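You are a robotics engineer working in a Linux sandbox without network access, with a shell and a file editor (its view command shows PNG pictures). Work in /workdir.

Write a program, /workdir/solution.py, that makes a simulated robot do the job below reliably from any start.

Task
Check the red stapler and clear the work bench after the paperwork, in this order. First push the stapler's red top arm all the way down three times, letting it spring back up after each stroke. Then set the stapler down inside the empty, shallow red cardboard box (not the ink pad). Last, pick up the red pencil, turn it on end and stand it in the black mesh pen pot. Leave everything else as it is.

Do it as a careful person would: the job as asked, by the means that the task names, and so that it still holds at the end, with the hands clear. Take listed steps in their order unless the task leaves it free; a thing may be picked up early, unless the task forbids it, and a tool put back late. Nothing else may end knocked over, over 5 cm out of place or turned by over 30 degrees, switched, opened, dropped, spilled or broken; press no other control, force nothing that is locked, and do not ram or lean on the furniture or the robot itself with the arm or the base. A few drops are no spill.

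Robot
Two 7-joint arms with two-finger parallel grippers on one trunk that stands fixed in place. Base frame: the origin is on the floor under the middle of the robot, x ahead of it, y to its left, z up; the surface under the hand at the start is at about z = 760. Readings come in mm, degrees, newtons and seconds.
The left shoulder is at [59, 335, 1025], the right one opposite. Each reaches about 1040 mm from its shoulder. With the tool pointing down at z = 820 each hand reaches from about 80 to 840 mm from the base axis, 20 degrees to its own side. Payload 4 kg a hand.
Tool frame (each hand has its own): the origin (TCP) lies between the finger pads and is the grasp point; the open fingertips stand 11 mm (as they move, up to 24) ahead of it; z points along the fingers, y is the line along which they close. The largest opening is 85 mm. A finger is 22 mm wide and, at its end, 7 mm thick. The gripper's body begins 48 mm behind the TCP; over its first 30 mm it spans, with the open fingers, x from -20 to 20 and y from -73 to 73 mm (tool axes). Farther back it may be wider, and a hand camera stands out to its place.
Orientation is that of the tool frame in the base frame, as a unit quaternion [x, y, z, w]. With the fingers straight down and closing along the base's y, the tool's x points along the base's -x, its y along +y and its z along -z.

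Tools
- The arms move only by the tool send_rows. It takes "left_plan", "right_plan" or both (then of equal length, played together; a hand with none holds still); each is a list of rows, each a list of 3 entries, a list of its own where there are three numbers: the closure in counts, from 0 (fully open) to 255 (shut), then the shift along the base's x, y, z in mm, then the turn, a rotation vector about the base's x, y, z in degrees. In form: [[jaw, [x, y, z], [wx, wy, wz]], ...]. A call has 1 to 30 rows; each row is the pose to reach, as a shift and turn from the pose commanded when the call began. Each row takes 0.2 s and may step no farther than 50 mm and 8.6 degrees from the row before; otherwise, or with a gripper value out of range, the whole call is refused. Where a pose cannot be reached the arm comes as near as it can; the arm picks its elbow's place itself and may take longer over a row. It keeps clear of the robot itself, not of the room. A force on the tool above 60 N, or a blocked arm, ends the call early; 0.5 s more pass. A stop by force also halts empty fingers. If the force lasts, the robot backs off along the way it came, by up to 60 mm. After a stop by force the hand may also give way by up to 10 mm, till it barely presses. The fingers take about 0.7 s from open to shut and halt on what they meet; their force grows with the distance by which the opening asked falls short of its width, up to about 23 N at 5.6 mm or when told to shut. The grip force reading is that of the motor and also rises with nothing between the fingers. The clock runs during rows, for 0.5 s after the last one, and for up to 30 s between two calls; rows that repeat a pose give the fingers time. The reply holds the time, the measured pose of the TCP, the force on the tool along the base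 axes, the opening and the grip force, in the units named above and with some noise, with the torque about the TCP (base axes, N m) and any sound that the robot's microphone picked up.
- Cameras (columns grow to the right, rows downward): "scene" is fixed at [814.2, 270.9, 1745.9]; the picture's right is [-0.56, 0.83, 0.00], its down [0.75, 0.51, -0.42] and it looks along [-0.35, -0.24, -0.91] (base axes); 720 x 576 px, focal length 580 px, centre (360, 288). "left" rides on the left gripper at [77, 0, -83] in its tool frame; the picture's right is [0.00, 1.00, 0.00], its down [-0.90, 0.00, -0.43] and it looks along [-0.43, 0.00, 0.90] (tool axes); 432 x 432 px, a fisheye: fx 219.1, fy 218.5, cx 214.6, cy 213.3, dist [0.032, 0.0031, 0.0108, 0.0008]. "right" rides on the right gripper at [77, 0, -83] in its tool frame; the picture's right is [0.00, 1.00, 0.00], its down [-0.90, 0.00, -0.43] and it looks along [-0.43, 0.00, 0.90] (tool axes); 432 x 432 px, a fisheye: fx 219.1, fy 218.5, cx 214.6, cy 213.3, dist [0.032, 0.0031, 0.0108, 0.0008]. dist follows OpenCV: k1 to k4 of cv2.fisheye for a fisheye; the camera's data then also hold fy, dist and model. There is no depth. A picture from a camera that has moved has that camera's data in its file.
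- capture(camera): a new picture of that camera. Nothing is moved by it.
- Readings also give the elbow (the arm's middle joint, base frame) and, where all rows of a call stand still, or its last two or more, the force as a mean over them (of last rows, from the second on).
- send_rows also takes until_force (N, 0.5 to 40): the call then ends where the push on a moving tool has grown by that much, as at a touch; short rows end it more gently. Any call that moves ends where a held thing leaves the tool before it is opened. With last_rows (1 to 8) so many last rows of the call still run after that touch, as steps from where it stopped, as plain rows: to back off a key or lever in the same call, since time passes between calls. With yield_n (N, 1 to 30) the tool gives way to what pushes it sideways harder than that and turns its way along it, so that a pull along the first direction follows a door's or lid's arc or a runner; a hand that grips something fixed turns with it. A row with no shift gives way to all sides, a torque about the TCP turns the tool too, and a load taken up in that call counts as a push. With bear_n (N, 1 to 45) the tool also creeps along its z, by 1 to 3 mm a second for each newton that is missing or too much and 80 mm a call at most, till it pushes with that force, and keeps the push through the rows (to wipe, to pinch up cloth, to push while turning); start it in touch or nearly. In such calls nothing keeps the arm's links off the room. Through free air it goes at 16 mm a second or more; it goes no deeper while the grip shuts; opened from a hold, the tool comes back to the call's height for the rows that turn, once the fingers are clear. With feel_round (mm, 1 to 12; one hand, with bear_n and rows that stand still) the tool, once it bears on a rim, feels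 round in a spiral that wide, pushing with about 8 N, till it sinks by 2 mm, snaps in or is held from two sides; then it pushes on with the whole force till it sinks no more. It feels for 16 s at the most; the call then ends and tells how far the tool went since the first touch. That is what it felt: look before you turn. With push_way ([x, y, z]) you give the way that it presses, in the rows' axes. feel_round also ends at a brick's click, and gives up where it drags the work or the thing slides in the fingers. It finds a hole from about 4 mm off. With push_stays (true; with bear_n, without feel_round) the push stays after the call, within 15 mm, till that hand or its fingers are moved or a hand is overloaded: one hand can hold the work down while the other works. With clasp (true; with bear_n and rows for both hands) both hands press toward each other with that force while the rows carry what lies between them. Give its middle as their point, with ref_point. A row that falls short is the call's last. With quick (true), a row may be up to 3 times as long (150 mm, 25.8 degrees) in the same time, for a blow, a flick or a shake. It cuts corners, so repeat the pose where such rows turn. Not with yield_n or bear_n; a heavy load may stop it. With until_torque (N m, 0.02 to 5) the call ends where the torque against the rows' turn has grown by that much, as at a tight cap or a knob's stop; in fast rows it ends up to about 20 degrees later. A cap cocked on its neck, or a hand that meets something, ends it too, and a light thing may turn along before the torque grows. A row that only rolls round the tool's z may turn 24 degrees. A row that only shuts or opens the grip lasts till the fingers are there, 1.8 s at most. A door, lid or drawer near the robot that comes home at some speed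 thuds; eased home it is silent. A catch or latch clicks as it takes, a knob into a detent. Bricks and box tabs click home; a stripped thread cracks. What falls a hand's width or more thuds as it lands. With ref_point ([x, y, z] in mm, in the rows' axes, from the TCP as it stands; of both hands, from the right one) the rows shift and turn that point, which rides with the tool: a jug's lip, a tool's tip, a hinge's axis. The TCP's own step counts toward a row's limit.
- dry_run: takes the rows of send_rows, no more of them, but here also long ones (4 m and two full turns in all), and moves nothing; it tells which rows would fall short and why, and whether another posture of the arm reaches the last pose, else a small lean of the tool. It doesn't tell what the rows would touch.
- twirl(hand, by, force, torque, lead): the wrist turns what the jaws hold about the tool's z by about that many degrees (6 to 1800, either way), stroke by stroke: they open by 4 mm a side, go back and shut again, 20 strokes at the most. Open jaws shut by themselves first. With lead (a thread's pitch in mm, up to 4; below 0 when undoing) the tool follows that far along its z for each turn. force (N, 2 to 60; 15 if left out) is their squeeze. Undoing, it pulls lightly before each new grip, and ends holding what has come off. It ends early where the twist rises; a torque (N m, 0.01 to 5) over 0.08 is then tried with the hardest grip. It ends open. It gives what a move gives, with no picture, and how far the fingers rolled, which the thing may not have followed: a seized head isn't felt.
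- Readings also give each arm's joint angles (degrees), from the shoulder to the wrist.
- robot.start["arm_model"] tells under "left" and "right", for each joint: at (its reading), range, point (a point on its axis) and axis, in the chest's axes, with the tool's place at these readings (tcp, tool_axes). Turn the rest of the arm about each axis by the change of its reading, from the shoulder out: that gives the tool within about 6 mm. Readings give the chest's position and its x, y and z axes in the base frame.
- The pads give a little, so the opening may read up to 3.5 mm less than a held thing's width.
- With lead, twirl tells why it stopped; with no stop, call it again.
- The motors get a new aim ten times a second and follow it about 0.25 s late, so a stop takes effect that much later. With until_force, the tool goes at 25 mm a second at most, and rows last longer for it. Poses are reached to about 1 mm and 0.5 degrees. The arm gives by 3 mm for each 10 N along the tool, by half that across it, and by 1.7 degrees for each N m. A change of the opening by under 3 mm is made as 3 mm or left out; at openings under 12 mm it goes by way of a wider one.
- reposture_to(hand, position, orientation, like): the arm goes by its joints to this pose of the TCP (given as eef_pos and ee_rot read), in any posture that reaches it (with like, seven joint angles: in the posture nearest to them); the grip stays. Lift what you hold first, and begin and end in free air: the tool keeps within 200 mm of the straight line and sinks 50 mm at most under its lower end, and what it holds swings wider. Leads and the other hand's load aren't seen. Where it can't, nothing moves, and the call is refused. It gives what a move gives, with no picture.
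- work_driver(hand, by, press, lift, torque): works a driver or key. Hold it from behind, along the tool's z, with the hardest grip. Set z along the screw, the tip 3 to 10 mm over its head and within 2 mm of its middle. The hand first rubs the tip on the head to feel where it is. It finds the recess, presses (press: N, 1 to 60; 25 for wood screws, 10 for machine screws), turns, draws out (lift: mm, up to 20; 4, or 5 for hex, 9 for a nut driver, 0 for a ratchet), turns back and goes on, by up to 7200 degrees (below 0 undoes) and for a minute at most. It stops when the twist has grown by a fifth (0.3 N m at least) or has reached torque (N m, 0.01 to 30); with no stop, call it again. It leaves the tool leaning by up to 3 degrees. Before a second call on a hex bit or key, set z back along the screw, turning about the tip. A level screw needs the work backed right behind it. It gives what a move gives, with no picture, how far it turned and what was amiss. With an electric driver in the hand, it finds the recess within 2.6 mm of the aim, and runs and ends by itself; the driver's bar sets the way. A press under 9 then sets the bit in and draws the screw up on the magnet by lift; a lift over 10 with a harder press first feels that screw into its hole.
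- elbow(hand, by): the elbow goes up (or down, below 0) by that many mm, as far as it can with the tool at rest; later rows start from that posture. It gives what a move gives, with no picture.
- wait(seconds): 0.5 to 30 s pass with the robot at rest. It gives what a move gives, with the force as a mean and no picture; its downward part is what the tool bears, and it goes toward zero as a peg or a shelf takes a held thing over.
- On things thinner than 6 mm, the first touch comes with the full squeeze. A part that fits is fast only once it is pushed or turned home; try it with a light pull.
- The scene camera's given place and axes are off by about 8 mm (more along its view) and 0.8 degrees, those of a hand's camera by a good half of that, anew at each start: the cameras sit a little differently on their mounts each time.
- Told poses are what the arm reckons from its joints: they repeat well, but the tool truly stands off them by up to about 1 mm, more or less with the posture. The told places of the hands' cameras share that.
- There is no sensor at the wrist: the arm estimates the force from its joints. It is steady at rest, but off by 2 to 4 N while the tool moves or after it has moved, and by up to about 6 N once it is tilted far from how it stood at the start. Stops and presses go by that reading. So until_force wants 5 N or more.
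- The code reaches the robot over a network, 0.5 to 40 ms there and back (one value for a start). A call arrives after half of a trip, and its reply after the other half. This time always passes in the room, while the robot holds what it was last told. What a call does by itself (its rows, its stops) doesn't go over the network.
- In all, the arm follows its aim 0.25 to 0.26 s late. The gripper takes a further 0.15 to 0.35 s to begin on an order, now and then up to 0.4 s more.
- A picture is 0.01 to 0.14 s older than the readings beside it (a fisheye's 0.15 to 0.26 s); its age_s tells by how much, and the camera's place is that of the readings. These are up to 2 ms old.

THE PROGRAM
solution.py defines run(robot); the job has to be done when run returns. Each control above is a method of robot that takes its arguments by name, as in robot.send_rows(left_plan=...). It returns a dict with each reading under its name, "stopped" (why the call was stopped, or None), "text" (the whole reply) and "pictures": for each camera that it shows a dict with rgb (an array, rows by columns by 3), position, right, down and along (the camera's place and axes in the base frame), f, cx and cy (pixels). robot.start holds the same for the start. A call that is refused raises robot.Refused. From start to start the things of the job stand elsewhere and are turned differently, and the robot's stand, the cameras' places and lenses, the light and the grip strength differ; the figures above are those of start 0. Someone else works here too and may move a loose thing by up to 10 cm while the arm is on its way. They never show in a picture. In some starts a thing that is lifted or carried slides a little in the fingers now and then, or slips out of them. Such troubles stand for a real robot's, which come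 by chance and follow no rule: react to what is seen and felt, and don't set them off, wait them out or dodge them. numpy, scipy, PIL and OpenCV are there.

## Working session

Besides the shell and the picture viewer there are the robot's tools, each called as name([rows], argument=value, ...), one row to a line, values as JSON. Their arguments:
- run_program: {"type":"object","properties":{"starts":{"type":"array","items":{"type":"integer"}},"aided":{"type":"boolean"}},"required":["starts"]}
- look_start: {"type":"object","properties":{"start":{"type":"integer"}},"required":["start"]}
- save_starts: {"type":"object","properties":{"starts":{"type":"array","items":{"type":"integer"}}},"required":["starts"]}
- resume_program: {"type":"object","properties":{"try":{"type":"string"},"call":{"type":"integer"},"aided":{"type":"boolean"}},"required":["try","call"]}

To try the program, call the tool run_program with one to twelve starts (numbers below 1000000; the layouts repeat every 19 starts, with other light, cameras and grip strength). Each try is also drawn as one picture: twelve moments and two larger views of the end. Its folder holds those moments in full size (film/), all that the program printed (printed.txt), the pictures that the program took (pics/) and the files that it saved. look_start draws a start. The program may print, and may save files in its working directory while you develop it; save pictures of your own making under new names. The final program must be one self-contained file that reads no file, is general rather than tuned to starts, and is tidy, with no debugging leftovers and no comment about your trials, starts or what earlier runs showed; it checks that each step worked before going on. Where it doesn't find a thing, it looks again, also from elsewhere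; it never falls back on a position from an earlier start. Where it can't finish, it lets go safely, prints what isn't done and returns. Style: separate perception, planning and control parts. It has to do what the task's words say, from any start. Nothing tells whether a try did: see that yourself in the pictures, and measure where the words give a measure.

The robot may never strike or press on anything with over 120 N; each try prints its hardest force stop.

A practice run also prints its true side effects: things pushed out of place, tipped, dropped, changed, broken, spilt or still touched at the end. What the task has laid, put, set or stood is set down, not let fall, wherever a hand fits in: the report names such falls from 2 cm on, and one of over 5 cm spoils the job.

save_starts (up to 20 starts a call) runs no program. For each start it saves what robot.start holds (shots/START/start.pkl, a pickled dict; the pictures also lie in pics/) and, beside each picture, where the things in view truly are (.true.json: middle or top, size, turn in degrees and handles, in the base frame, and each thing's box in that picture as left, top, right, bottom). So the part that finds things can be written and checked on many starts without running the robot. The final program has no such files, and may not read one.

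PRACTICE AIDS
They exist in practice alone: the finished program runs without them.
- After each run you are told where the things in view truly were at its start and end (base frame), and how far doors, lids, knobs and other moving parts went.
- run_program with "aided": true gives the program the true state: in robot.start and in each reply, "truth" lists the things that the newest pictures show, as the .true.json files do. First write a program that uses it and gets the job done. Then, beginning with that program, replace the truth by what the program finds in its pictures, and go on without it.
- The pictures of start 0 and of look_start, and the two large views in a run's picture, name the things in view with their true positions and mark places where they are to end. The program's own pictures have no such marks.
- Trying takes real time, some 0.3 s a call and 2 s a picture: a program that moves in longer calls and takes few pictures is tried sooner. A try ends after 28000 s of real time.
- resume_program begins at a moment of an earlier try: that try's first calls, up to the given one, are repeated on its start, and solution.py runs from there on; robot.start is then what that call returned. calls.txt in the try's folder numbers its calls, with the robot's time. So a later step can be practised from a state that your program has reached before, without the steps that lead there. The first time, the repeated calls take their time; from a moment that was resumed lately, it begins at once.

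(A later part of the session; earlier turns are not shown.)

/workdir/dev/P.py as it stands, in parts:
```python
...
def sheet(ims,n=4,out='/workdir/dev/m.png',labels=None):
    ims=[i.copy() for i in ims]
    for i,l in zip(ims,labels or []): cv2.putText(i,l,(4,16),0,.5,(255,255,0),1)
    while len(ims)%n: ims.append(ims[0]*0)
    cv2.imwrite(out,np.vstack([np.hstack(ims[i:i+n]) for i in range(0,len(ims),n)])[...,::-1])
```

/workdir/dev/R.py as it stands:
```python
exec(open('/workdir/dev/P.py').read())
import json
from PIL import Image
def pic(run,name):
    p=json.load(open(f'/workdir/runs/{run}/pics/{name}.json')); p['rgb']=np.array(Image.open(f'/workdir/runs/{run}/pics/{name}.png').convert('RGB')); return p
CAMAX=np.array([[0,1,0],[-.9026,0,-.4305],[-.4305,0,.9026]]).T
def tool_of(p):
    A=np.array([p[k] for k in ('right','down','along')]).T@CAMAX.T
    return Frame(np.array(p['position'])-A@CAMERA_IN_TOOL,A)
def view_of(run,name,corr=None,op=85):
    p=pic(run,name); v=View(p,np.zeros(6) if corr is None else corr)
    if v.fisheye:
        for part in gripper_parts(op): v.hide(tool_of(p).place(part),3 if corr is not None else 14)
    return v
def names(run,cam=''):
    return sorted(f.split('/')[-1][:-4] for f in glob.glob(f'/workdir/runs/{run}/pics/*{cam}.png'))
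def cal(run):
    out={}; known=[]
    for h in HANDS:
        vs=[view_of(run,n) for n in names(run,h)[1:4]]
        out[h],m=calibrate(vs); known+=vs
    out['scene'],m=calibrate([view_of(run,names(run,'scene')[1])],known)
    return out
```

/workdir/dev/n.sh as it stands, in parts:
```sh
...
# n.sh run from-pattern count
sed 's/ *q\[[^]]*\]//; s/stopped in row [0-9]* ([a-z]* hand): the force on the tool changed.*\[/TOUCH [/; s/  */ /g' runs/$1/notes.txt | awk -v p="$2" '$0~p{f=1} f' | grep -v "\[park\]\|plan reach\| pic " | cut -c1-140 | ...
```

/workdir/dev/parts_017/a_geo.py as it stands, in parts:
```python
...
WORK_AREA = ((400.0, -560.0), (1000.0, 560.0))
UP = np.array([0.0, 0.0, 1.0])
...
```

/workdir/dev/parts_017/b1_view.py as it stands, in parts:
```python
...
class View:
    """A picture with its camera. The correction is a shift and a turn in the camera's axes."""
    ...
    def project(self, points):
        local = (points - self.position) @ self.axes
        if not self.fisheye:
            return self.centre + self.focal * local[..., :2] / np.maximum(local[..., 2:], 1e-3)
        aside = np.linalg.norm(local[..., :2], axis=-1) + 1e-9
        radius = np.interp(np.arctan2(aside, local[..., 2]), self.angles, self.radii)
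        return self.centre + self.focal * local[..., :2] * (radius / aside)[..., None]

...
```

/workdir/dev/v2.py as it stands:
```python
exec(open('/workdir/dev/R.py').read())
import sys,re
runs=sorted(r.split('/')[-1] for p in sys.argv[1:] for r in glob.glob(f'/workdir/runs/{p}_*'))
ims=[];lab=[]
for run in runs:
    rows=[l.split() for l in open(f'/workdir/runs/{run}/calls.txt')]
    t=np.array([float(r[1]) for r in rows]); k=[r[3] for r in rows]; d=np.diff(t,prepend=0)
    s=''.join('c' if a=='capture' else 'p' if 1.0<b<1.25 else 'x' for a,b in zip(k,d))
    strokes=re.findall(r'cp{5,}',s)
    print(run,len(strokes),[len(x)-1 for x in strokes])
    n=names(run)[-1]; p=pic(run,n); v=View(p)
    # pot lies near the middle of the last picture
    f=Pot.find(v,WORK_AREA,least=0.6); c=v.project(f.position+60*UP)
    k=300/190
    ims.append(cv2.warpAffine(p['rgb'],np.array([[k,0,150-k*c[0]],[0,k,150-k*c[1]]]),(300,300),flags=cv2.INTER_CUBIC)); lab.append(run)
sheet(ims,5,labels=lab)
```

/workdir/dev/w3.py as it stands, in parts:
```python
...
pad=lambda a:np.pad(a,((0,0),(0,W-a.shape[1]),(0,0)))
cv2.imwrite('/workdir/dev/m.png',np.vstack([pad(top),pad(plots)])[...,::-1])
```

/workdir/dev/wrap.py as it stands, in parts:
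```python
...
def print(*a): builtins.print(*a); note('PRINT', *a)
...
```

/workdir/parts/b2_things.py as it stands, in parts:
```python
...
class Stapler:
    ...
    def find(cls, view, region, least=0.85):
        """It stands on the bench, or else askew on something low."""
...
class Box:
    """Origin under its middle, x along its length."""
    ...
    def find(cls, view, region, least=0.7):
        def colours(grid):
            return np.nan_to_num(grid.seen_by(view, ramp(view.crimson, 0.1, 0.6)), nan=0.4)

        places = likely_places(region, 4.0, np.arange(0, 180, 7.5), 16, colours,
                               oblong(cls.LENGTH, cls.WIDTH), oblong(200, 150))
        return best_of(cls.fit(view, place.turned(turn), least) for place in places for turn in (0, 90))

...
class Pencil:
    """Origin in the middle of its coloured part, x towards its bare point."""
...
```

run_program(starts=[7007,12012,13013,14014,15015,16016,17017,18018,19019,20020,21021], aided=false)

```text
start 7007: the program ran to its end; ended at 279 s after 175 calls; force stops 0; side effects: none; picture: runs/018_start7007/film.png
truly, at the start (base frame, mm): stapler arm middle [623.0, -219.0, 801.0], turned to -0.0 degrees (shut 0.0, open 9.0); stapler middle [624.0, -218.0, 776.0], turned -119.0 degrees; red box top [555.0, 413.0, 764.0], turned -139.0 degrees; pencil middle [470.0, -81.0, 764.0], turned -114.0 degrees; pen pot top [770.0, 200.0, 764.0], turned -90.0 degrees; new paperback middle [758.0, -158.0, 782.0], turned -97.0 degrees; paperback book middle [755.0, -160.0, 768.0], turned -84.0 degrees; cassette middle [745.0, -330.0, 764.0], turned -100.0 degrees; recipe card middle [745.0, 10.0, 761.0], turned -86.0 degrees; right bench drawer middle [639.0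, -165.0, 645.0], slid to 0.0 (shut 0.0, open 320.0); red card box middle [555.0, 413.0, 773.0], turned -139.0 degrees; pen middle [758.0, 196.0, 825.0], turned -100.0 degrees; pen middle [775.0, 192.0, 824.0], turned -104.0 degrees
truly, at the end (base frame, mm): stapler arm middle [556.0, 411.0, 805.0], turned to -0.0 degrees (shut 0.0, open 9.0); stapler middle [555.0, 412.0, 780.0], turned -49.0 degrees; pencil middle [802.0, 203.0, 850.0], turned -154.0 degrees; pen pot top [771.0, 200.0, 764.0], turned -90.0 degrees; red card box middle [555.0, 413.0, 773.0], turned -139.0 degrees
truly, parts that move: stapler arm turns from 0 (shut) to 9 (open) degrees: -0 at the start, -0 to 9 on the way, -0 at the end; right bench drawer slides from 0 (shut) to 320 (open) mm: 0 at the start, 0 to 0 on the way, 0 at the end; left bench drawer slides from 0 (shut) to 320 (open) mm: 0 at the start, 0 to 0 on the way, 0 at the end; disc player play key slides from 0 (shut) to 2 (open) mm: -0 at the start, -0 to -0 on the way, -0 at the end; disc player skip key slides from 0 (shut) to 2 (open) mm: -0 at the start, -0 to -0 on the way, -0 at the end; disc player open catch slides from 0 (shut) to 6 (open) mm: -0 at the start, -0 to -0 on the way, -0 at the end; disc player lid turns from 0 (shut) to 100 (open) degrees: 0.1 at the start, 0.1 to 0.1 on the way, 0.1 at the end
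Trying to stand the pencil in the pot: the pencil is not where it was.
The job is done.

start 12012: the program ran to its end; ended at 226 s after 138 calls; force stops 0; side effects: none; picture: runs/018_start12012/film.png
truly, at the start (base frame, mm): stapler arm middle [583.0, -159.0, 801.0], turned to -0.0 degrees (shut 0.0, open 9.0); stapler middle [583.0, -158.0, 776.0], turned -73.0 degrees; red box top [511.0, 264.0, 764.0], turned -130.0 degrees; pencil middle [553.0, 27.0, 764.0], turned -161.0 degrees; pen pot top [770.0, 200.0, 764.0], turned -90.0 degrees; red card box middle [511.0, 264.0, 773.0], turned -130.0 degrees; pen middle [758.0, 196.0, 825.0], turned -100.0 degrees; pen middle [775.0, 192.0, 824.0], turned -104.0 degrees; pen pot middle [770.0, 200.0, 809.0], turned -90.0 degrees; left bench drawer middle [639.0, 445.0, 645.0], slid to 0.0 (shut 0.0, open 320.0); new paperback middle [758.0, -158.0, 782.0], turned -97.0 degrees
truly, at the end (base frame, mm): stapler arm middle [513.0, 263.0, 805.0], turned to -0.0 degrees (shut 0.0, open 9.0); stapler middle [512.0, 263.0, 780.0], turned -40.0 degrees; red box top [512.0, 264.0, 764.0], turned -130.0 degrees; pencil middle [802.0, 205.0, 850.0], turned -180.0 degrees; pen pot top [771.0, 200.0, 764.0], turned -90.0 degrees; red card box middle [512.0, 264.0, 773.0], turned -130.0 degrees
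truly, parts that move: stapler arm turns from 0 (shut) to 9 (open) degrees: -0 at the start, -0 to 9 on the way, -0 at the end; left bench drawer slides from 0 (shut) to 320 (open) mm: 0 at the start, 0 to 0 on the way, 0 at the end; right bench drawer slides from 0 (shut) to 320 (open) mm: 0 at the start, 0 to 0 on the way, 0 at the end; disc player play key slides from 0 (shut) to 2 (open) mm: -0 at the start, -0 to -0 on the way, -0 at the end; disc player skip key slides from 0 (shut) to 2 (open) mm: -0 at the start, -0 to -0 on the way, -0 at the end; disc player open catch slides from 0 (shut) to 6 (open) mm: -0 at the start, -0 to -0 on the way, -0 at the end; disc player lid turns from 0 (shut) to 100 (open) degrees: 0.1 at the start, 0.1 to 0.1 on the way, 0.1 at the end
The job is done.

start 13013: the program ran to its end; ended at 224 s after 133 calls; force stops 0; side effects: none; picture: runs/018_start13013/film.png
truly, at the start (base frame, mm): stapler arm middle [682.0, -190.0, 801.0], turned to -0.0 degrees (shut 0.0, open 9.0); stapler middle [682.0, -189.0, 776.0], turned -71.0 degrees; red box top [650.0, 158.0, 764.0], turned -70.0 degrees; pencil middle [584.0, -199.0, 764.0], turned -78.0 degrees; pen pot top [820.0, 200.0, 764.0], turned -90.0 degrees; red card box middle [650.0, 158.0, 773.0], turned -70.0 degrees; pen middle [808.0, 196.0, 825.0], turned -100.0 degrees; new paperback middle [808.0, -158.0, 782.0], turned -97.0 degrees; cassette middle [795.0, -330.0, 764.0], turned -100.0 degrees; paperback book middle [805.0, -160.0, 768.0], turned -84.0 degrees; pen middle [825.0, 192.0, 824.0], turned -104.0 degrees
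truly, at the end (base frame, mm): stapler arm middle [648.0, 157.0, 805.0], turned to -0.0 degrees (shut 0.0, open 9.0); stapler middle [650.0, 158.0, 780.0], turned -161.0 degrees; pencil middle [840.0, 206.0, 837.0], turned -118.0 degrees; pen pot top [820.0, 200.0, 764.0], turned -90.0 degrees
truly, parts that move: stapler arm turns from 0 (shut) to 9 (open) degrees: -0 at the start, -0 to 9 on the way, -0 at the end; left bench drawer slides from 0 (shut) to 320 (open) mm: 0 at the start, 0 to 0 on the way, 0 at the end; right bench drawer slides from 0 (shut) to 320 (open) mm: 0 at the start, 0 to 0 on the way, 0 at the end; disc player play key slides from 0 (shut) to 2 (open) mm: -0 at the start, -0 to -0 on the way, -0 at the end; disc player skip key slides from 0 (shut) to 2 (open) mm: -0 at the start, -0 to -0 on the way, -0 at the end; disc player open catch slides from 0 (shut) to 6 (open) mm: -0 at the start, -0 to -0 on the way, -0 at the end
The job is done.

start 14014: the program ran to its end; ended at 336 s after 208 calls; force stops 0; side effects: none; picture: runs/018_start14014/film.png
truly, at the start (base frame, mm): stapler arm middle [614.0, -268.0, 801.0], turned to -0.0 degrees (shut 0.0, open 9.0); stapler middle [613.0, -268.0, 776.0], turned 25.0 degrees; red box top [596.0, 359.0, 764.0], turned 180.0 degrees; pencil middle [678.0, -27.0, 764.0], turned 92.0 degrees; pen pot top [870.0, 150.0, 764.0], turned -90.0 degrees; red card box middle [596.0, 359.0, 773.0], turned 180.0 degrees; new paperback middle [858.0, -208.0, 782.0], turned -97.0 degrees
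truly, at the end (base frame, mm): stapler arm middle [597.0, 363.0, 805.0], turned to -0.0 degrees (shut 0.0, open 9.0); stapler middle [597.0, 362.0, 780.0], turned 90.0 degrees; pencil middle [904.0, 153.0, 850.0], turned -164.0 degrees; pen pot top [872.0, 150.0, 764.0], turned -89.0 degrees; red card box middle [596.0, 359.0, 773.0], turned 180.0 degrees
truly, parts that move: stapler arm turns from 0 (shut) to 9 (open) degrees: -0 at the start, -0 to 9 on the way, -0 at the end; left bench drawer slides from 0 (shut) to 320 (open) mm: 0 at the start, 0 to 0 on the way, 0 at the end; right bench drawer slides from 0 (shut) to 320 (open) mm: 0 at the start, 0 to 0 on the way, 0 at the end; disc player play key slides from 0 (shut) to 2 (open) mm: -0 at the start, -0 to -0 on the way, -0 at the end; disc player skip key slides from 0 (shut) to 2 (open) mm: -0 at the start, -0 to -0 on the way, -0 at the end; disc player open catch slides from 0 (shut) to 6 (open) mm: -0 at the start, -0 to -0 on the way, -0 at the end; iron heat dial turns from 0 (shut) to 270 (open) degrees: 0 at the start, 0 to 0 on the way, 0 at the end
Trying to press the stapler three times: the stapler's arm is not under the fingers.
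Trying to set the stapler in the box: the stapler has slid down in the fingers.
Trying to stand the pencil in the pot: stopped in row 3 (right hand): the held thing left the tool; the commanded pose is now the measured one.
The job is done.

start 15015: the program ran to its end; ended at 268 s after 157 calls; force stops 0; side effects: none; picture: runs/018_start15015/film.png
truly, at the start (base frame, mm): stapler arm middle [707.0, 45.0, 801.0], turned to -0.0 degrees (shut 0.0, open 9.0); stapler middle [706.0, 45.0, 776.0], turned -1.0 degrees; red box top [626.0, 283.0, 764.0], turned 161.0 degrees; pencil middle [582.0, -67.0, 764.0], turned 116.0 degrees; pen pot top [870.0, 150.0, 764.0], turned -90.0 degrees; red card box middle [626.0, 283.0, 773.0], turned 161.0 degrees
truly, at the end (base frame, mm): stapler arm middle [627.0, 285.0, 805.0], turned to -0.0 degrees (shut 0.0, open 9.0); stapler middle [627.0, 283.0, 780.0], turned 71.0 degrees; pencil middle [902.0, 156.0, 850.0], turned -166.0 degrees; pen pot top [871.0, 150.0, 764.0], turned -90.0 degrees; red card box middle [626.0, 283.0, 773.0], turned 161.0 degrees
truly, parts that move: stapler arm turns from 0 (shut) to 9 (open) degrees: -0 at the start, -0 to 9 on the way, -0 at the end; left bench drawer slides from 0 (shut) to 320 (open) mm: 0 at the start, 0 to 0 on the way, 0 at the end; right bench drawer slides from 0 (shut) to 320 (open) mm: 0 at the start, 0 to 0 on the way, 0 at the end; disc player play key slides from 0 (shut) to 2 (open) mm: -0 at the start, -0 to -0 on the way, -0 at the end; disc player skip key slides from 0 (shut) to 2 (open) mm: -0 at the start, -0 to -0 on the way, -0 at the end; disc player open catch slides from 0 (shut) to 6 (open) mm: -0 at the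 start, -0 to -0 on the way, -0 at the end; iron heat dial turns from 0 (shut) to 270 (open) degrees: 0 at the start, 0 to 0 on the way, 0 at the end
Trying to stand the pencil in the pot: stopped in row 1 (right hand): the held thing left the tool; the commanded pose is now the measured one.
The job is done.

start 16016: the program ran to its end; ended at 239 s after 140 calls; force stops 0; side effects: none; picture: runs/018_start16016/film.png
truly, at the start (base frame, mm): stapler arm middle [695.0, -42.0, 801.0], turned to -0.0 degrees (shut 0.0, open 9.0); stapler middle [695.0, -40.0, 776.0], turned -94.0 degrees; red box top [570.0, 154.0, 764.0], turned 57.0 degrees; pencil middle [562.0, -322.0, 764.0], turned 22.0 degrees; pen pot top [820.0, 100.0, 764.0], turned -90.0 degrees; red card box middle [570.0, 154.0, 773.0], turned 57.0 degrees; new paperback middle [808.0, -258.0, 782.0], turned -97.0 degrees; paperback book middle [805.0, -260.0, 768.0], turned -84.0 degrees; pen middle [808.0, 96.0, 825.0], turned -100.0 degrees; pen middle [825.0, 92.0, 824.0], turned -104.0 degrees; right bench drawer middle [689.0, -265.0, 645.0], slid to 0.0 (shut 0.0, open 320.0); pen pot middle [820.0, 100.0, 809.0], turned -90.0 degrees; recipe card middle [795.0, -90.0, 761.0], turned -86.0 degrees; cassette middle [795.0, -430.0, 764.0], turned -100.0 degrees
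truly, at the end (base frame, mm): stapler arm middle [571.0, 152.0, 805.0], turned to -0.0 degrees (shut 0.0, open 9.0); stapler middle [570.0, 153.0, 780.0], turned -33.0 degrees; pencil middle [828.0, 121.0, 838.0], turned 117.0 degrees; pen pot top [822.0, 100.0, 764.0], turned -89.0 degrees; red card box middle [570.0, 154.0, 773.0], turned 57.0 degrees
truly, parts that move: stapler arm turns from 0 (shut) to 9 (open) degrees: -0 at the start, -0 to 9 on the way, -0 at the end; right bench drawer slides from 0 (shut) to 320 (open) mm: 0 at the start, 0 to 0 on the way, 0 at the end; left bench drawer slides from 0 (shut) to 320 (open) mm: 0 at the start, 0 to 0 on the way, 0 at the end; iron heat dial turns from 0 (shut) to 270 (open) degrees: 0 at the start, 0 to 0 on the way, 0 at the end; disc player play key slides from 0 (shut) to 2 (open) mm: -0 at the start, -0 to -0 on the way, -0 at the end; disc player skip key slides from 0 (shut) to 2 (open) mm: -0 at the start, -0 to -0 on the way, -0 at the end; disc player open catch slides from 0 (shut) to 6 (open) mm: -0 at the start, -0 to -0 on the way, -0 at the end
Trying to press the stapler three times: the stapler's arm is not under the fingers.
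The job is done.

start 17017: the program ran to its end; ended at 235 s after 145 calls; force stops 0; side effects: none; picture: runs/018_start17017/film.png
truly, at the start (base frame, mm): stapler arm middle [598.0, -335.0, 801.0], turned to -0.0 degrees (shut 0.0, open 9.0); stapler middle [598.0, -336.0, 776.0], turned 68.0 degrees; red box top [542.0, 79.0, 764.0], turned -7.0 degrees; pencil middle [588.0, -178.0, 764.0], turned -10.0 degrees; pen pot top [820.0, 100.0, 764.0], turned -90.0 degrees; red card box middle [542.0, 79.0, 773.0], turned -7.0 degrees; cassette middle [795.0, -430.0, 764.0], turned -100.0 degrees; pen middle [808.0, 96.0, 825.0], turned -100.0 degrees; cassette middle [790.0, -560.0, 764.0], turned -82.0 degrees; pen middle [825.0, 92.0, 824.0], turned -104.0 degrees; new paperback middle [808.0, -258.0, 782.0], turned -97.0 degrees; pen pot middle [820.0, 100.0, 809.0], turned -90.0 degrees; paperback book middle [805.0, -260.0, 768.0], turned -84.0 degrees; right bench drawer middle [689.0, -265.0, 645.0], slid to 0.0 (shut 0.0, open 320.0)
truly, at the end (base frame, mm): stapler arm middle [542.0, 81.0, 805.0], turned to -0.0 degrees (shut 0.0, open 9.0); stapler middle [541.0, 79.0, 780.0], turned 83.0 degrees; red box top [542.0, 79.0, 764.0], turned -7.0 degrees; pencil middle [852.0, 104.0, 849.0], turned -171.0 degrees; pen pot top [821.0, 100.0, 764.0], turned -90.0 degrees
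truly, parts that move: stapler arm turns from 0 (shut) to 9 (open) degrees: -0 at the start, -0 to 9 on the way, -0 at the end; right bench drawer slides from 0 (shut) to 320 (open) mm: 0 at the start, 0 to 0 on the way, 0 at the end; left bench drawer slides from 0 (shut) to 320 (open) mm: 0 at the start, 0 to 0 on the way, 0 at the end; iron heat dial turns from 0 (shut) to 270 (open) degrees: 0 at the start, 0 to 0 on the way, 0 at the end; disc player play key slides from 0 (shut) to 2 (open) mm: -0 at the start, -0 to -0 on the way, -0 at the end; disc player skip key slides from 0 (shut) to 2 (open) mm: -0 at the start, -0 to -0 on the way, -0 at the end; disc player open catch slides from 0 (shut) to 6 (open) mm: -0 at the start, -0 to -0 on the way, -0 at the end; eject key slides from 0 (shut) to 8 (open) mm: -0 at the start, -0 to -0 on the way, -0 at the end
Trying to press the stapler three times: the stapler's arm is not under the fingers.
The job is done.

start 18018: the program ran to its end; ended at 223 s after 134 calls; force stops 0; side effects: none; picture: runs/018_start18018/film.png
truly, at the start (base frame, mm): stapler arm middle [578.0, 78.0, 801.0], turned to -0.0 degrees (shut 0.0, open 9.0); stapler middle [579.0, 78.0, 776.0], turned -176.0 degrees; red box top [559.0, 329.0, 764.0], turned -94.0 degrees; pencil middle [600.0, -207.0, 764.0], turned -96.0 degrees; pen pot top [770.0, 200.0, 764.0], turned -90.0 degrees; red card box middle [559.0, 329.0, 773.0], turned -94.0 degrees; pen middle [758.0, 196.0, 825.0], turned -100.0 degrees; pen middle [775.0, 192.0, 824.0], turned -104.0 degrees; pen pot middle [770.0, 200.0, 809.0], turned -90.0 degrees; new paperback middle [758.0, -158.0, 782.0], turned -97.0 degrees; paperback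 book middle [755.0, -160.0, 768.0], turned -84.0 degrees; recipe card middle [745.0, 10.0, 761.0], turned -86.0 degrees
truly, at the end (base frame, mm): stapler arm middle [560.0, 329.0, 805.0], turned to -0.0 degrees (shut 0.0, open 9.0); stapler middle [559.0, 329.0, 780.0], turned -4.0 degrees; red box top [559.0, 329.0, 764.0], turned -94.0 degrees; pencil middle [802.0, 204.0, 849.0], turned -160.0 degrees; pen pot top [771.0, 200.0, 764.0], turned -90.0 degrees; red card box middle [559.0, 329.0, 773.0], turned -94.0 degrees
truly, parts that move: stapler arm turns from 0 (shut) to 9 (open) degrees: -0 at the start, -0 to 9 on the way, -0 at the end; left bench drawer slides from 0 (shut) to 320 (open) mm: 0 at the start, 0 to 0 on the way, 0 at the end; right bench drawer slides from 0 (shut) to 320 (open) mm: 0 at the start, 0 to 0 on the way, 0 at the end; disc player open catch slides from 0 (shut) to 6 (open) mm: -0 at the start, -0 to -0 on the way, -0 at the end; disc player lid turns from 0 (shut) to 100 (open) degrees: 0.1 at the start, 0.1 to 0.1 on the way, 0.1 at the end; disc player play key slides from 0 (shut) to 2 (open) mm: -0 at the start, -0 to -0 on the way, -0 at the end; disc player skip key slides from 0 (shut) to 2 (open) mm: -0 at the start, -0 to -0 on the way, -0 at the end
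The job is done.

start 19019: the program ran to its end; ended at 289 s after 179 calls; force stops 0; side effects: none; picture: runs/018_start19019/film.png
truly, at the start (base frame, mm): stapler arm middle [536.0, -260.0, 801.0], turned to -0.0 degrees (shut 0.0, open 9.0); stapler middle [537.0, -259.0, 776.0], turned -152.0 degrees; red box top [606.0, 310.0, 764.0], turned -45.0 degrees; pencil middle [572.0, -4.0, 764.0], turned 126.0 degrees; pen pot top [820.0, 150.0, 764.0], turned -90.0 degrees; red card box middle [606.0, 310.0, 773.0], turned -45.0 degrees; pen middle [808.0, 146.0, 825.0], turned -100.0 degrees; pen middle [825.0, 142.0, 824.0], turned -104.0 degrees; pen pot middle [820.0, 150.0, 809.0], turned -90.0 degrees; new paperback middle [808.0, -208.0, 782.0], turned -97.0 degrees; paperback book middle [805.0, -210.0, 768.0], turned -84.0 degrees; cassette middle [795.0, -380.0, 764.0], turned -100.0 degrees
truly, at the end (base frame, mm): stapler arm middle [607.0, 311.0, 805.0], turned to -0.0 degrees (shut 0.0, open 9.0); stapler middle [606.0, 310.0, 780.0], turned 44.0 degrees; pencil middle [853.0, 154.0, 850.0], turned -163.0 degrees; pen pot top [822.0, 150.0, 764.0], turned -90.0 degrees; red card box middle [606.0, 310.0, 773.0], turned -45.0 degrees
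truly, parts that move: stapler arm turns from 0 (shut) to 9 (open) degrees: -0 at the start, -0 to 9 on the way, -0 at the end; left bench drawer slides from 0 (shut) to 320 (open) mm: 0 at the start, 0 to 0 on the way, 0 at the end; right bench drawer slides from 0 (shut) to 320 (open) mm: 0 at the start, 0 to 0 on the way, 0 at the end; disc player play key slides from 0 (shut) to 2 (open) mm: -0 at the start, -0 to -0 on the way, -0 at the end; disc player skip key slides from 0 (shut) to 2 (open) mm: -0 at the start, -0 to -0 on the way, -0 at the end; disc player open catch slides from 0 (shut) to 6 (open) mm: -0 at the start, -0 to -0 on the way, -0 at the end
Trying to stand the pencil in the pot: the fingers do not get down beside the pencil.
The job is done.

start 20020: the program ran to its end; ended at 220 s after 136 calls; force stops 0; side effects: none; picture: runs/018_start20020/film.png
truly, at the start (base frame, mm): stapler arm middle [574.0, -371.0, 801.0], turned to -0.0 degrees (shut 0.0, open 9.0); stapler middle [575.0, -370.0, 776.0], turned -160.0 degrees; red box top [636.0, 72.0, 764.0], turned -98.0 degrees; pencil middle [508.0, 42.0, 764.0], turned -84.0 degrees; pen pot top [820.0, 100.0, 764.0], turned -90.0 degrees; red card box middle [636.0, 72.0, 773.0], turned -98.0 degrees; pen middle [808.0, 96.0, 825.0], turned -100.0 degrees; pen middle [825.0, 92.0, 824.0], turned -104.0 degrees; pen pot middle [820.0, 100.0, 809.0], turned -90.0 degrees; recipe card middle [795.0, -90.0, 761.0], turned -86.0 degrees; new paperback middle [808.0, -258.0, 782.0], turned -97.0 degrees; paperback book middle [805.0, -260.0, 768.0], turned -84.0 degrees
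truly, at the end (base frame, mm): stapler arm middle [635.0, 71.0, 805.0], turned to -0.0 degrees (shut 0.0, open 9.0); stapler middle [636.0, 71.0, 780.0], turned 172.0 degrees; pencil middle [852.0, 102.0, 849.0], turned -171.0 degrees; pen pot top [821.0, 100.0, 764.0], turned -90.0 degrees
truly, parts that move: stapler arm turns from 0 (shut) to 9 (open) degrees: -0 at the start, -0 to 9 on the way, -0 at the end; left bench drawer slides from 0 (shut) to 320 (open) mm: 0 at the start, 0 to 0 on the way, 0 at the end; iron heat dial turns from 0 (shut) to 270 (open) degrees: 0 at the start, 0 to 0 on the way, 0 at the end; right bench drawer slides from 0 (shut) to 320 (open) mm: 0 at the start, 0 to 0 on the way, 0 at the end; disc player play key slides from 0 (shut) to 2 (open) mm: -0 at the start, -0 to -0 on the way, -0 at the end; disc player skip key slides from 0 (shut) to 2 (open) mm: -0 at the start, -0 to -0 on the way, -0 at the end; disc player open catch slides from 0 (shut) to 6 (open) mm: -0 at the start, -0 to -0 on the way, -0 at the end
The job is done.

start 21021: the program ran to its end; ended at 255 s after 152 calls; force stops 0; side effects: none; picture: runs/018_start21021/film.png
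truly, at the start (base frame, mm): stapler arm middle [504.0, 31.0, 801.0], turned to -0.0 degrees (shut 0.0, open 9.0); stapler middle [504.0, 33.0, 776.0], turned -91.0 degrees; red box top [587.0, 380.0, 764.0], turned -48.0 degrees; pencil middle [655.0, -252.0, 764.0], turned -43.0 degrees; red card box middle [587.0, 380.0, 773.0], turned -48.0 degrees; pen middle [808.0, 196.0, 825.0], turned -100.0 degrees; pen middle [825.0, 192.0, 824.0], turned -104.0 degrees; pen pot middle [820.0, 200.0, 809.0], turned -90.0 degrees
truly, at the end (base frame, mm): stapler arm middle [587.0, 380.0, 805.0], turned to -0.0 degrees (shut 0.0, open 9.0); stapler middle [586.0, 379.0, 780.0], turned 42.0 degrees; pencil middle [848.0, 186.0, 850.0], turned -23.0 degrees; pen pot top [820.0, 200.0, 764.0], turned -90.0 degrees; red card box middle [587.0, 380.0, 773.0], turned -48.0 degrees
truly, parts that move: stapler arm turns from 0 (shut) to 9 (open) degrees: -0 at the start, -0 to 9 on the way, -0 at the end; left bench drawer slides from 0 (shut) to 320 (open) mm: 0 at the start, 0 to 0 on the way, 0 at the end; right bench drawer slides from 0 (shut) to 320 (open) mm: 0 at the start, 0 to 0 on the way, 0 at the end; disc player play key slides from 0 (shut) to 2 (open) mm: -0 at the start, -0 to -0 on the way, -0 at the end; disc player skip key slides from 0 (shut) to 2 (open) mm: -0 at the start, -0 to -0 on the way, -0 at the end; disc player open catch slides from 0 (shut) to 6 (open) mm: -0 at the start, -0 to -0 on the way, -0 at the end
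Trying to stand the pencil in the pot: stopped in row 11 (right hand): the held thing left the tool; the commanded pose is now the measured one.
The job is done.
```

```bash
cd /workdir && sed -i 's/1.0<b<1.25/0.95<b<1.35/' dev/v2.py && python dev/v2.py 018 && cp dev/m.png /tmp/pot.png && cat > dev/v9.py <<'E'
exec(open('/workdir/dev/R.py').read())
ims=[];lab=[]
for d in sorted(glob.glob('/workdir/runs/018_*')):
    run=d.split('/')[-1]; v=View(pic(run,names(run,'scene')[1])); b=Box.find(v,WORK_AREA); c=v.project(b.position+20*UP)
    im=np.array(Image.open(sorted(glob.glob(d+'/film/11_*.png'))[0]).convert('RGB')); s=im.shape[1]/720; c=c*s; k=300/(150*s)
    ims.append(cv2.warpAffine(im,np.array([[k,0,150-k*c[0]],[0,k,150-k*c[1]]]),(300,300),flags=cv2.INTER_CUBIC)); lab.append(run)
sheet(ims,5,labels=lab,out='/tmp/box.png')
cv2.imwrite('/workdir/dev/m.png',cv2.resize(np.vstack([cv2.imread('/tmp/pot.png'),cv2.imread('/tmp/box.png')]),None,fx=.8,fy=.8,interpolation=cv2.INTER_AREA))
for run in ('018_start7007','018_start19019'):
    C=cal(run)
    print(run,[(n[:3],Pencil.find(view_of(run,n,C['scene']),WORK_AREA).position[:2].round().tolist()) for n in names(run,'scene')[-4:]])
E
python dev/v9.py
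```

```text
018_start12012 3 [8, 10, 10]
018_start13013 3 [7, 7, 9]
018_start14014 3 [8, 8, 8]
018_start15015 3 [9, 11, 11]
018_start16016 3 [8, 10, 10]
018_start17017 3 [10, 9, 7]
018_start18018 3 [8, 9, 9]
018_start19019 3 [10, 10, 10]
018_start20020 3 [10, 10, 10]
018_start21021 3 [9, 9, 9]
018_start7007 3 [8, 8, 8]
018_start7007 [('152', [474.0, -75.0]), ('156', [474.0, -75.0]), ('168', [516.0, -119.0]), ('172', [516.0, -119.0])]
018_start19019 [('158', [578.0, -9.0]), ('162', [578.0, -9.0]), ('175', [578.0, -9.0]), ('179', [578.0, -9.0])]
```

View /workdir/dev/m.png

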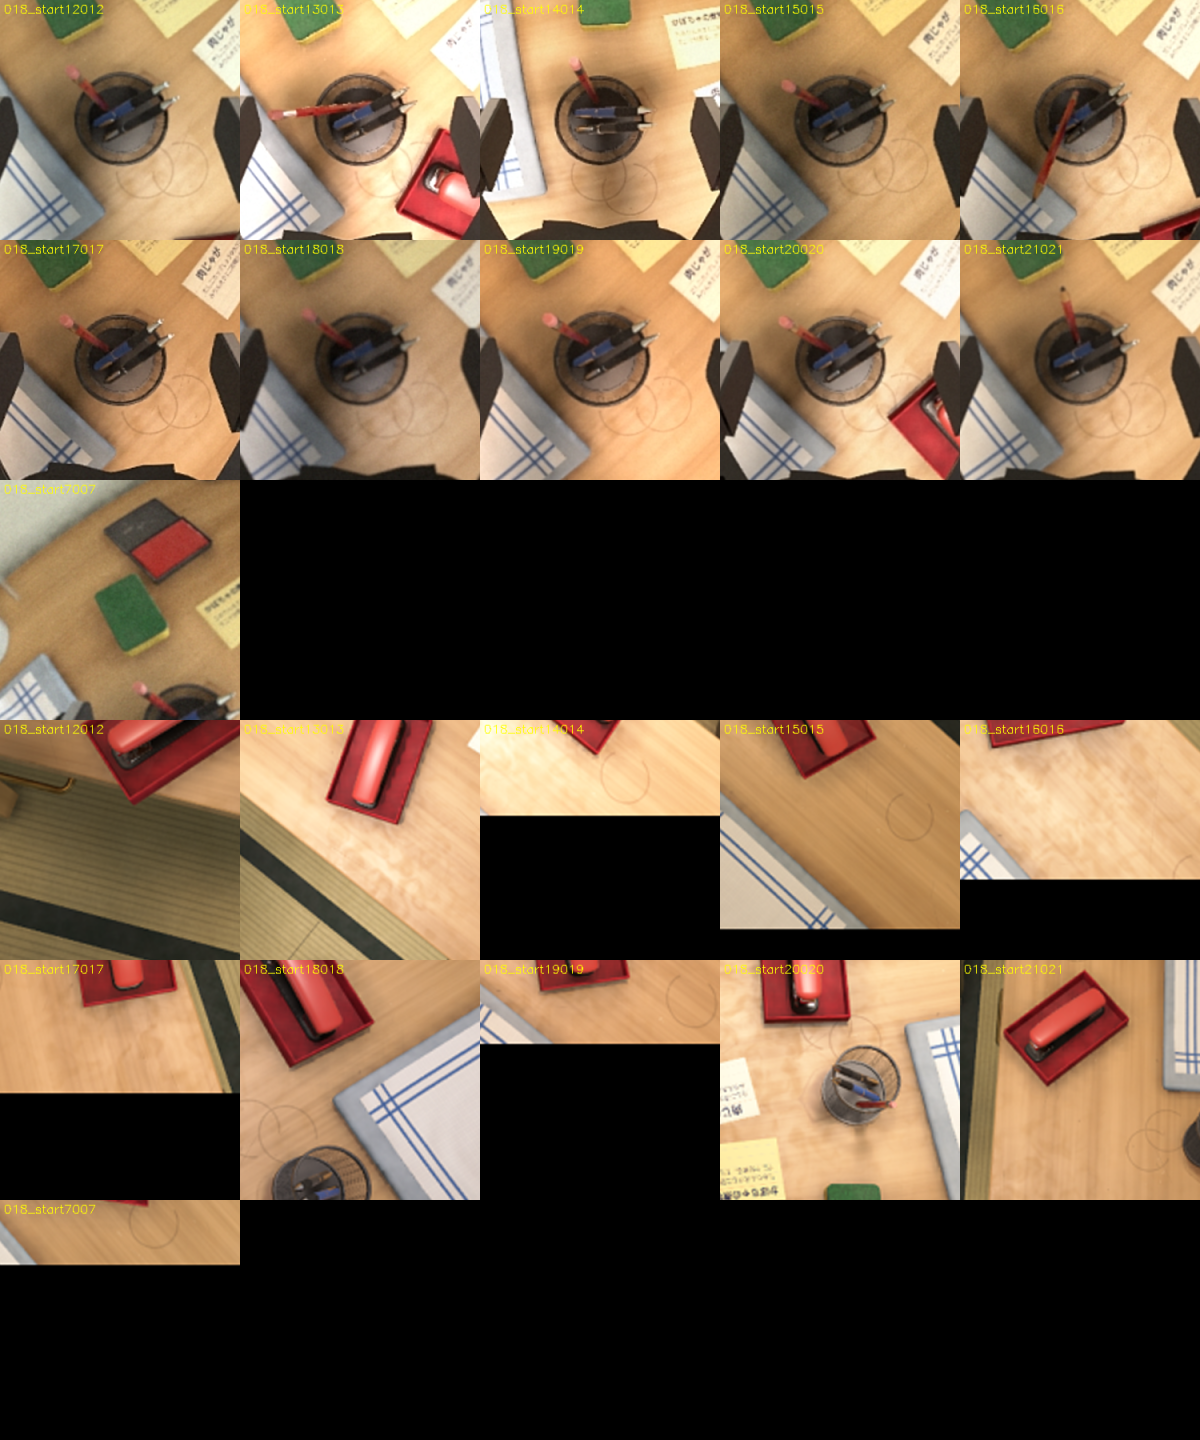

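```bash
cd /workdir && cat > dev/v9.py <<'E'
exec(open('/workdir/dev/R.py').read())
ims=[];lab=[]
for d in sorted(glob.glob('/workdir/runs/018_*')):
    run=d.split('/')[-1]; v=View(pic(run,names(run,'scene')[1])); b=Box.find(v,WORK_AREA); c=v.project(b.position+20*UP)
    im=np.array(Image.open(sorted(glob.glob(d+'/film/11_*.png'))[0]).convert('RGB')); s=im.shape[0]/576; c=c*s; k=240/(140*s)
    ims.append(cv2.warpAffine(im,np.array([[k,0,120-k*c[0]],[0,k,120-k*c[1]]]),(240,240),flags=cv2.INTER_CUBIC)); lab.append(run)
print(im.shape); sheet(ims,6,labels=lab)
E
python dev/v9.py; cmp solution.py runs/018_start21021/solution.py && echo same-as-tested; grep -nE "open\(|pickle|truth|imwrite|sleep|start [0-9]|trial|debug" solution.py; sed -n 1,22p solution.py; grep -c "" solution.py; grep -h Trying runs/018_*/printed.txt | sed 's/stopped in row [0-9]* ([a-z]* hand): //' | sort | uniq -c
```

```text
(400, 640, 3)
same-as-tested
"""Test the stapler with three strokes, set it in the card box, stand the pencil in the pen pot.

The file has five parts: geometry, perception (pictures to places), planning (places to
routes), control (routes to motion) and the job, which joins them and checks every step.
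Lengths are in mm, angles in degrees, forces in newtons, places in the robot's base frame.
"""
import itertools
from dataclasses import dataclass, replace
from types import SimpleNamespace

import cv2
import numpy as np
from scipy import optimize
from scipy.spatial.transform import Rotation

# ======================================================================================
# Geometry
# ======================================================================================

BENCH_Z = 760.0
WORK_AREA = ((400.0, -560.0), (1000.0, 560.0))
UP = np.array([0.0, 0.0, 1.0])
1563
      3 Trying to press the stapler three times: the stapler's arm is not under the fingers.
      1 Trying to set the stapler in the box: the stapler has slid down in the fingers.
      1 Trying to stand the pencil in the pot: the fingers do not get down beside the pencil.
      3 Trying to stand the pencil in the pot: the held thing left the tool; the commanded pose is now the measured one.
      1 Trying to stand the pencil in the pot: the pencil is not where it was.
```

View /workdir/dev/m.png

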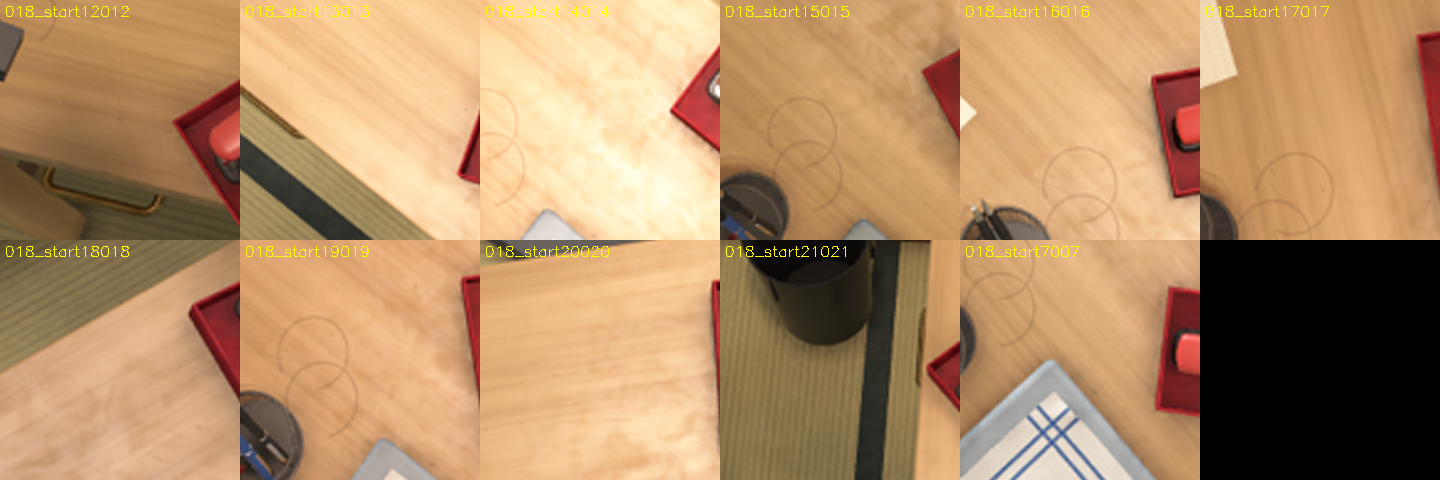

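```bash
cd /workdir && wc -l solution.py && python3 -m py_compile solution.py && echo compiled && grep -nE "open\(|pickle|np\.load|imread|imwrite|truth|\.save\(" solution.py; ls; ls -la solution.py; cat dev/v9.py
```

```text
1563 solution.py
compiled
__pycache__
dev
notes.txt
parts
pics
runs
shots
solution.py
start0
-rw-r--r-- 1 agent agent 76695 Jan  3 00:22 solution.py
exec(open('/workdir/dev/R.py').read())
ims=[];lab=[]
for d in sorted(glob.glob('/workdir/runs/018_*')):
    run=d.split('/')[-1]; v=View(pic(run,names(run,'scene')[1])); b=Box.find(v,WORK_AREA); c=v.project(b.position+20*UP)
    im=np.array(Image.open(sorted(glob.glob(d+'/film/11_*.png'))[0]).convert('RGB')); s=im.shape[0]/576; c=c*s; k=240/(140*s)
    ims.append(cv2.warpAffine(im,np.array([[k,0,120-k*c[0]],[0,k,120-k*c[1]]]),(240,240),flags=cv2.INTER_CUBIC)); lab.append(run)
print(im.shape); sheet(ims,6,labels=lab)
```

```bash
cd /workdir && sed -i 's/c=c\*s; k=/c=c*s+np.array([70.,0.]); k=/' dev/v9.py && python3 dev/v9.py; grep -n -A12 "def sheet" dev/R.py
```

```text
(400, 640, 3)
```

```bash
cd /workdir && grep -rn -A10 "def sheet" dev/*.py | head -30; find /workdir /tmp -maxdepth 2 -name "*.png" -mmin -2 2>/dev/null
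```

```text
dev/P.py:31:def sheet(ims,n=4,out='/workdir/dev/m.png',labels=None):
dev/P.py-32-    ims=[i.copy() for i in ims]
dev/P.py-33-    for i,l in zip(ims,labels or []): cv2.putText(i,l,(4,16),0,.5,(255,255,0),1)
dev/P.py-34-    while len(ims)%n: ims.append(ims[0]*0)
dev/P.py-35-    cv2.imwrite(out,np.vstack([np.hstack(ims[i:i+n]) for i in range(0,len(ims),n)])[...,::-1])
/workdir/dev/m.png
/tmp/box.png
/tmp/pot.png
```

View /workdir/dev/m.png

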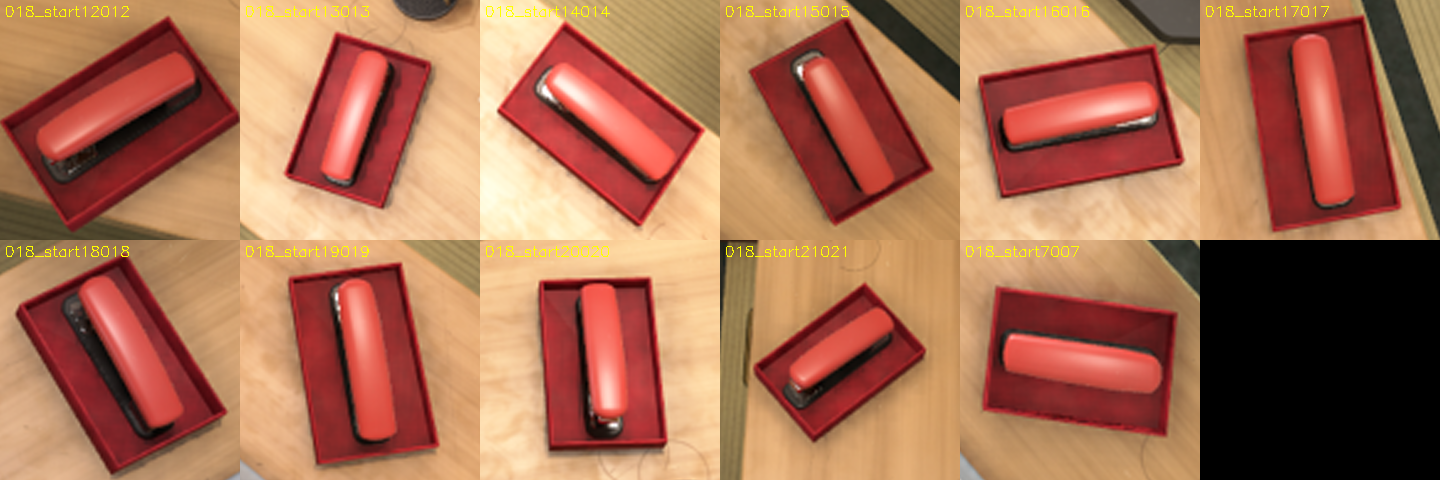

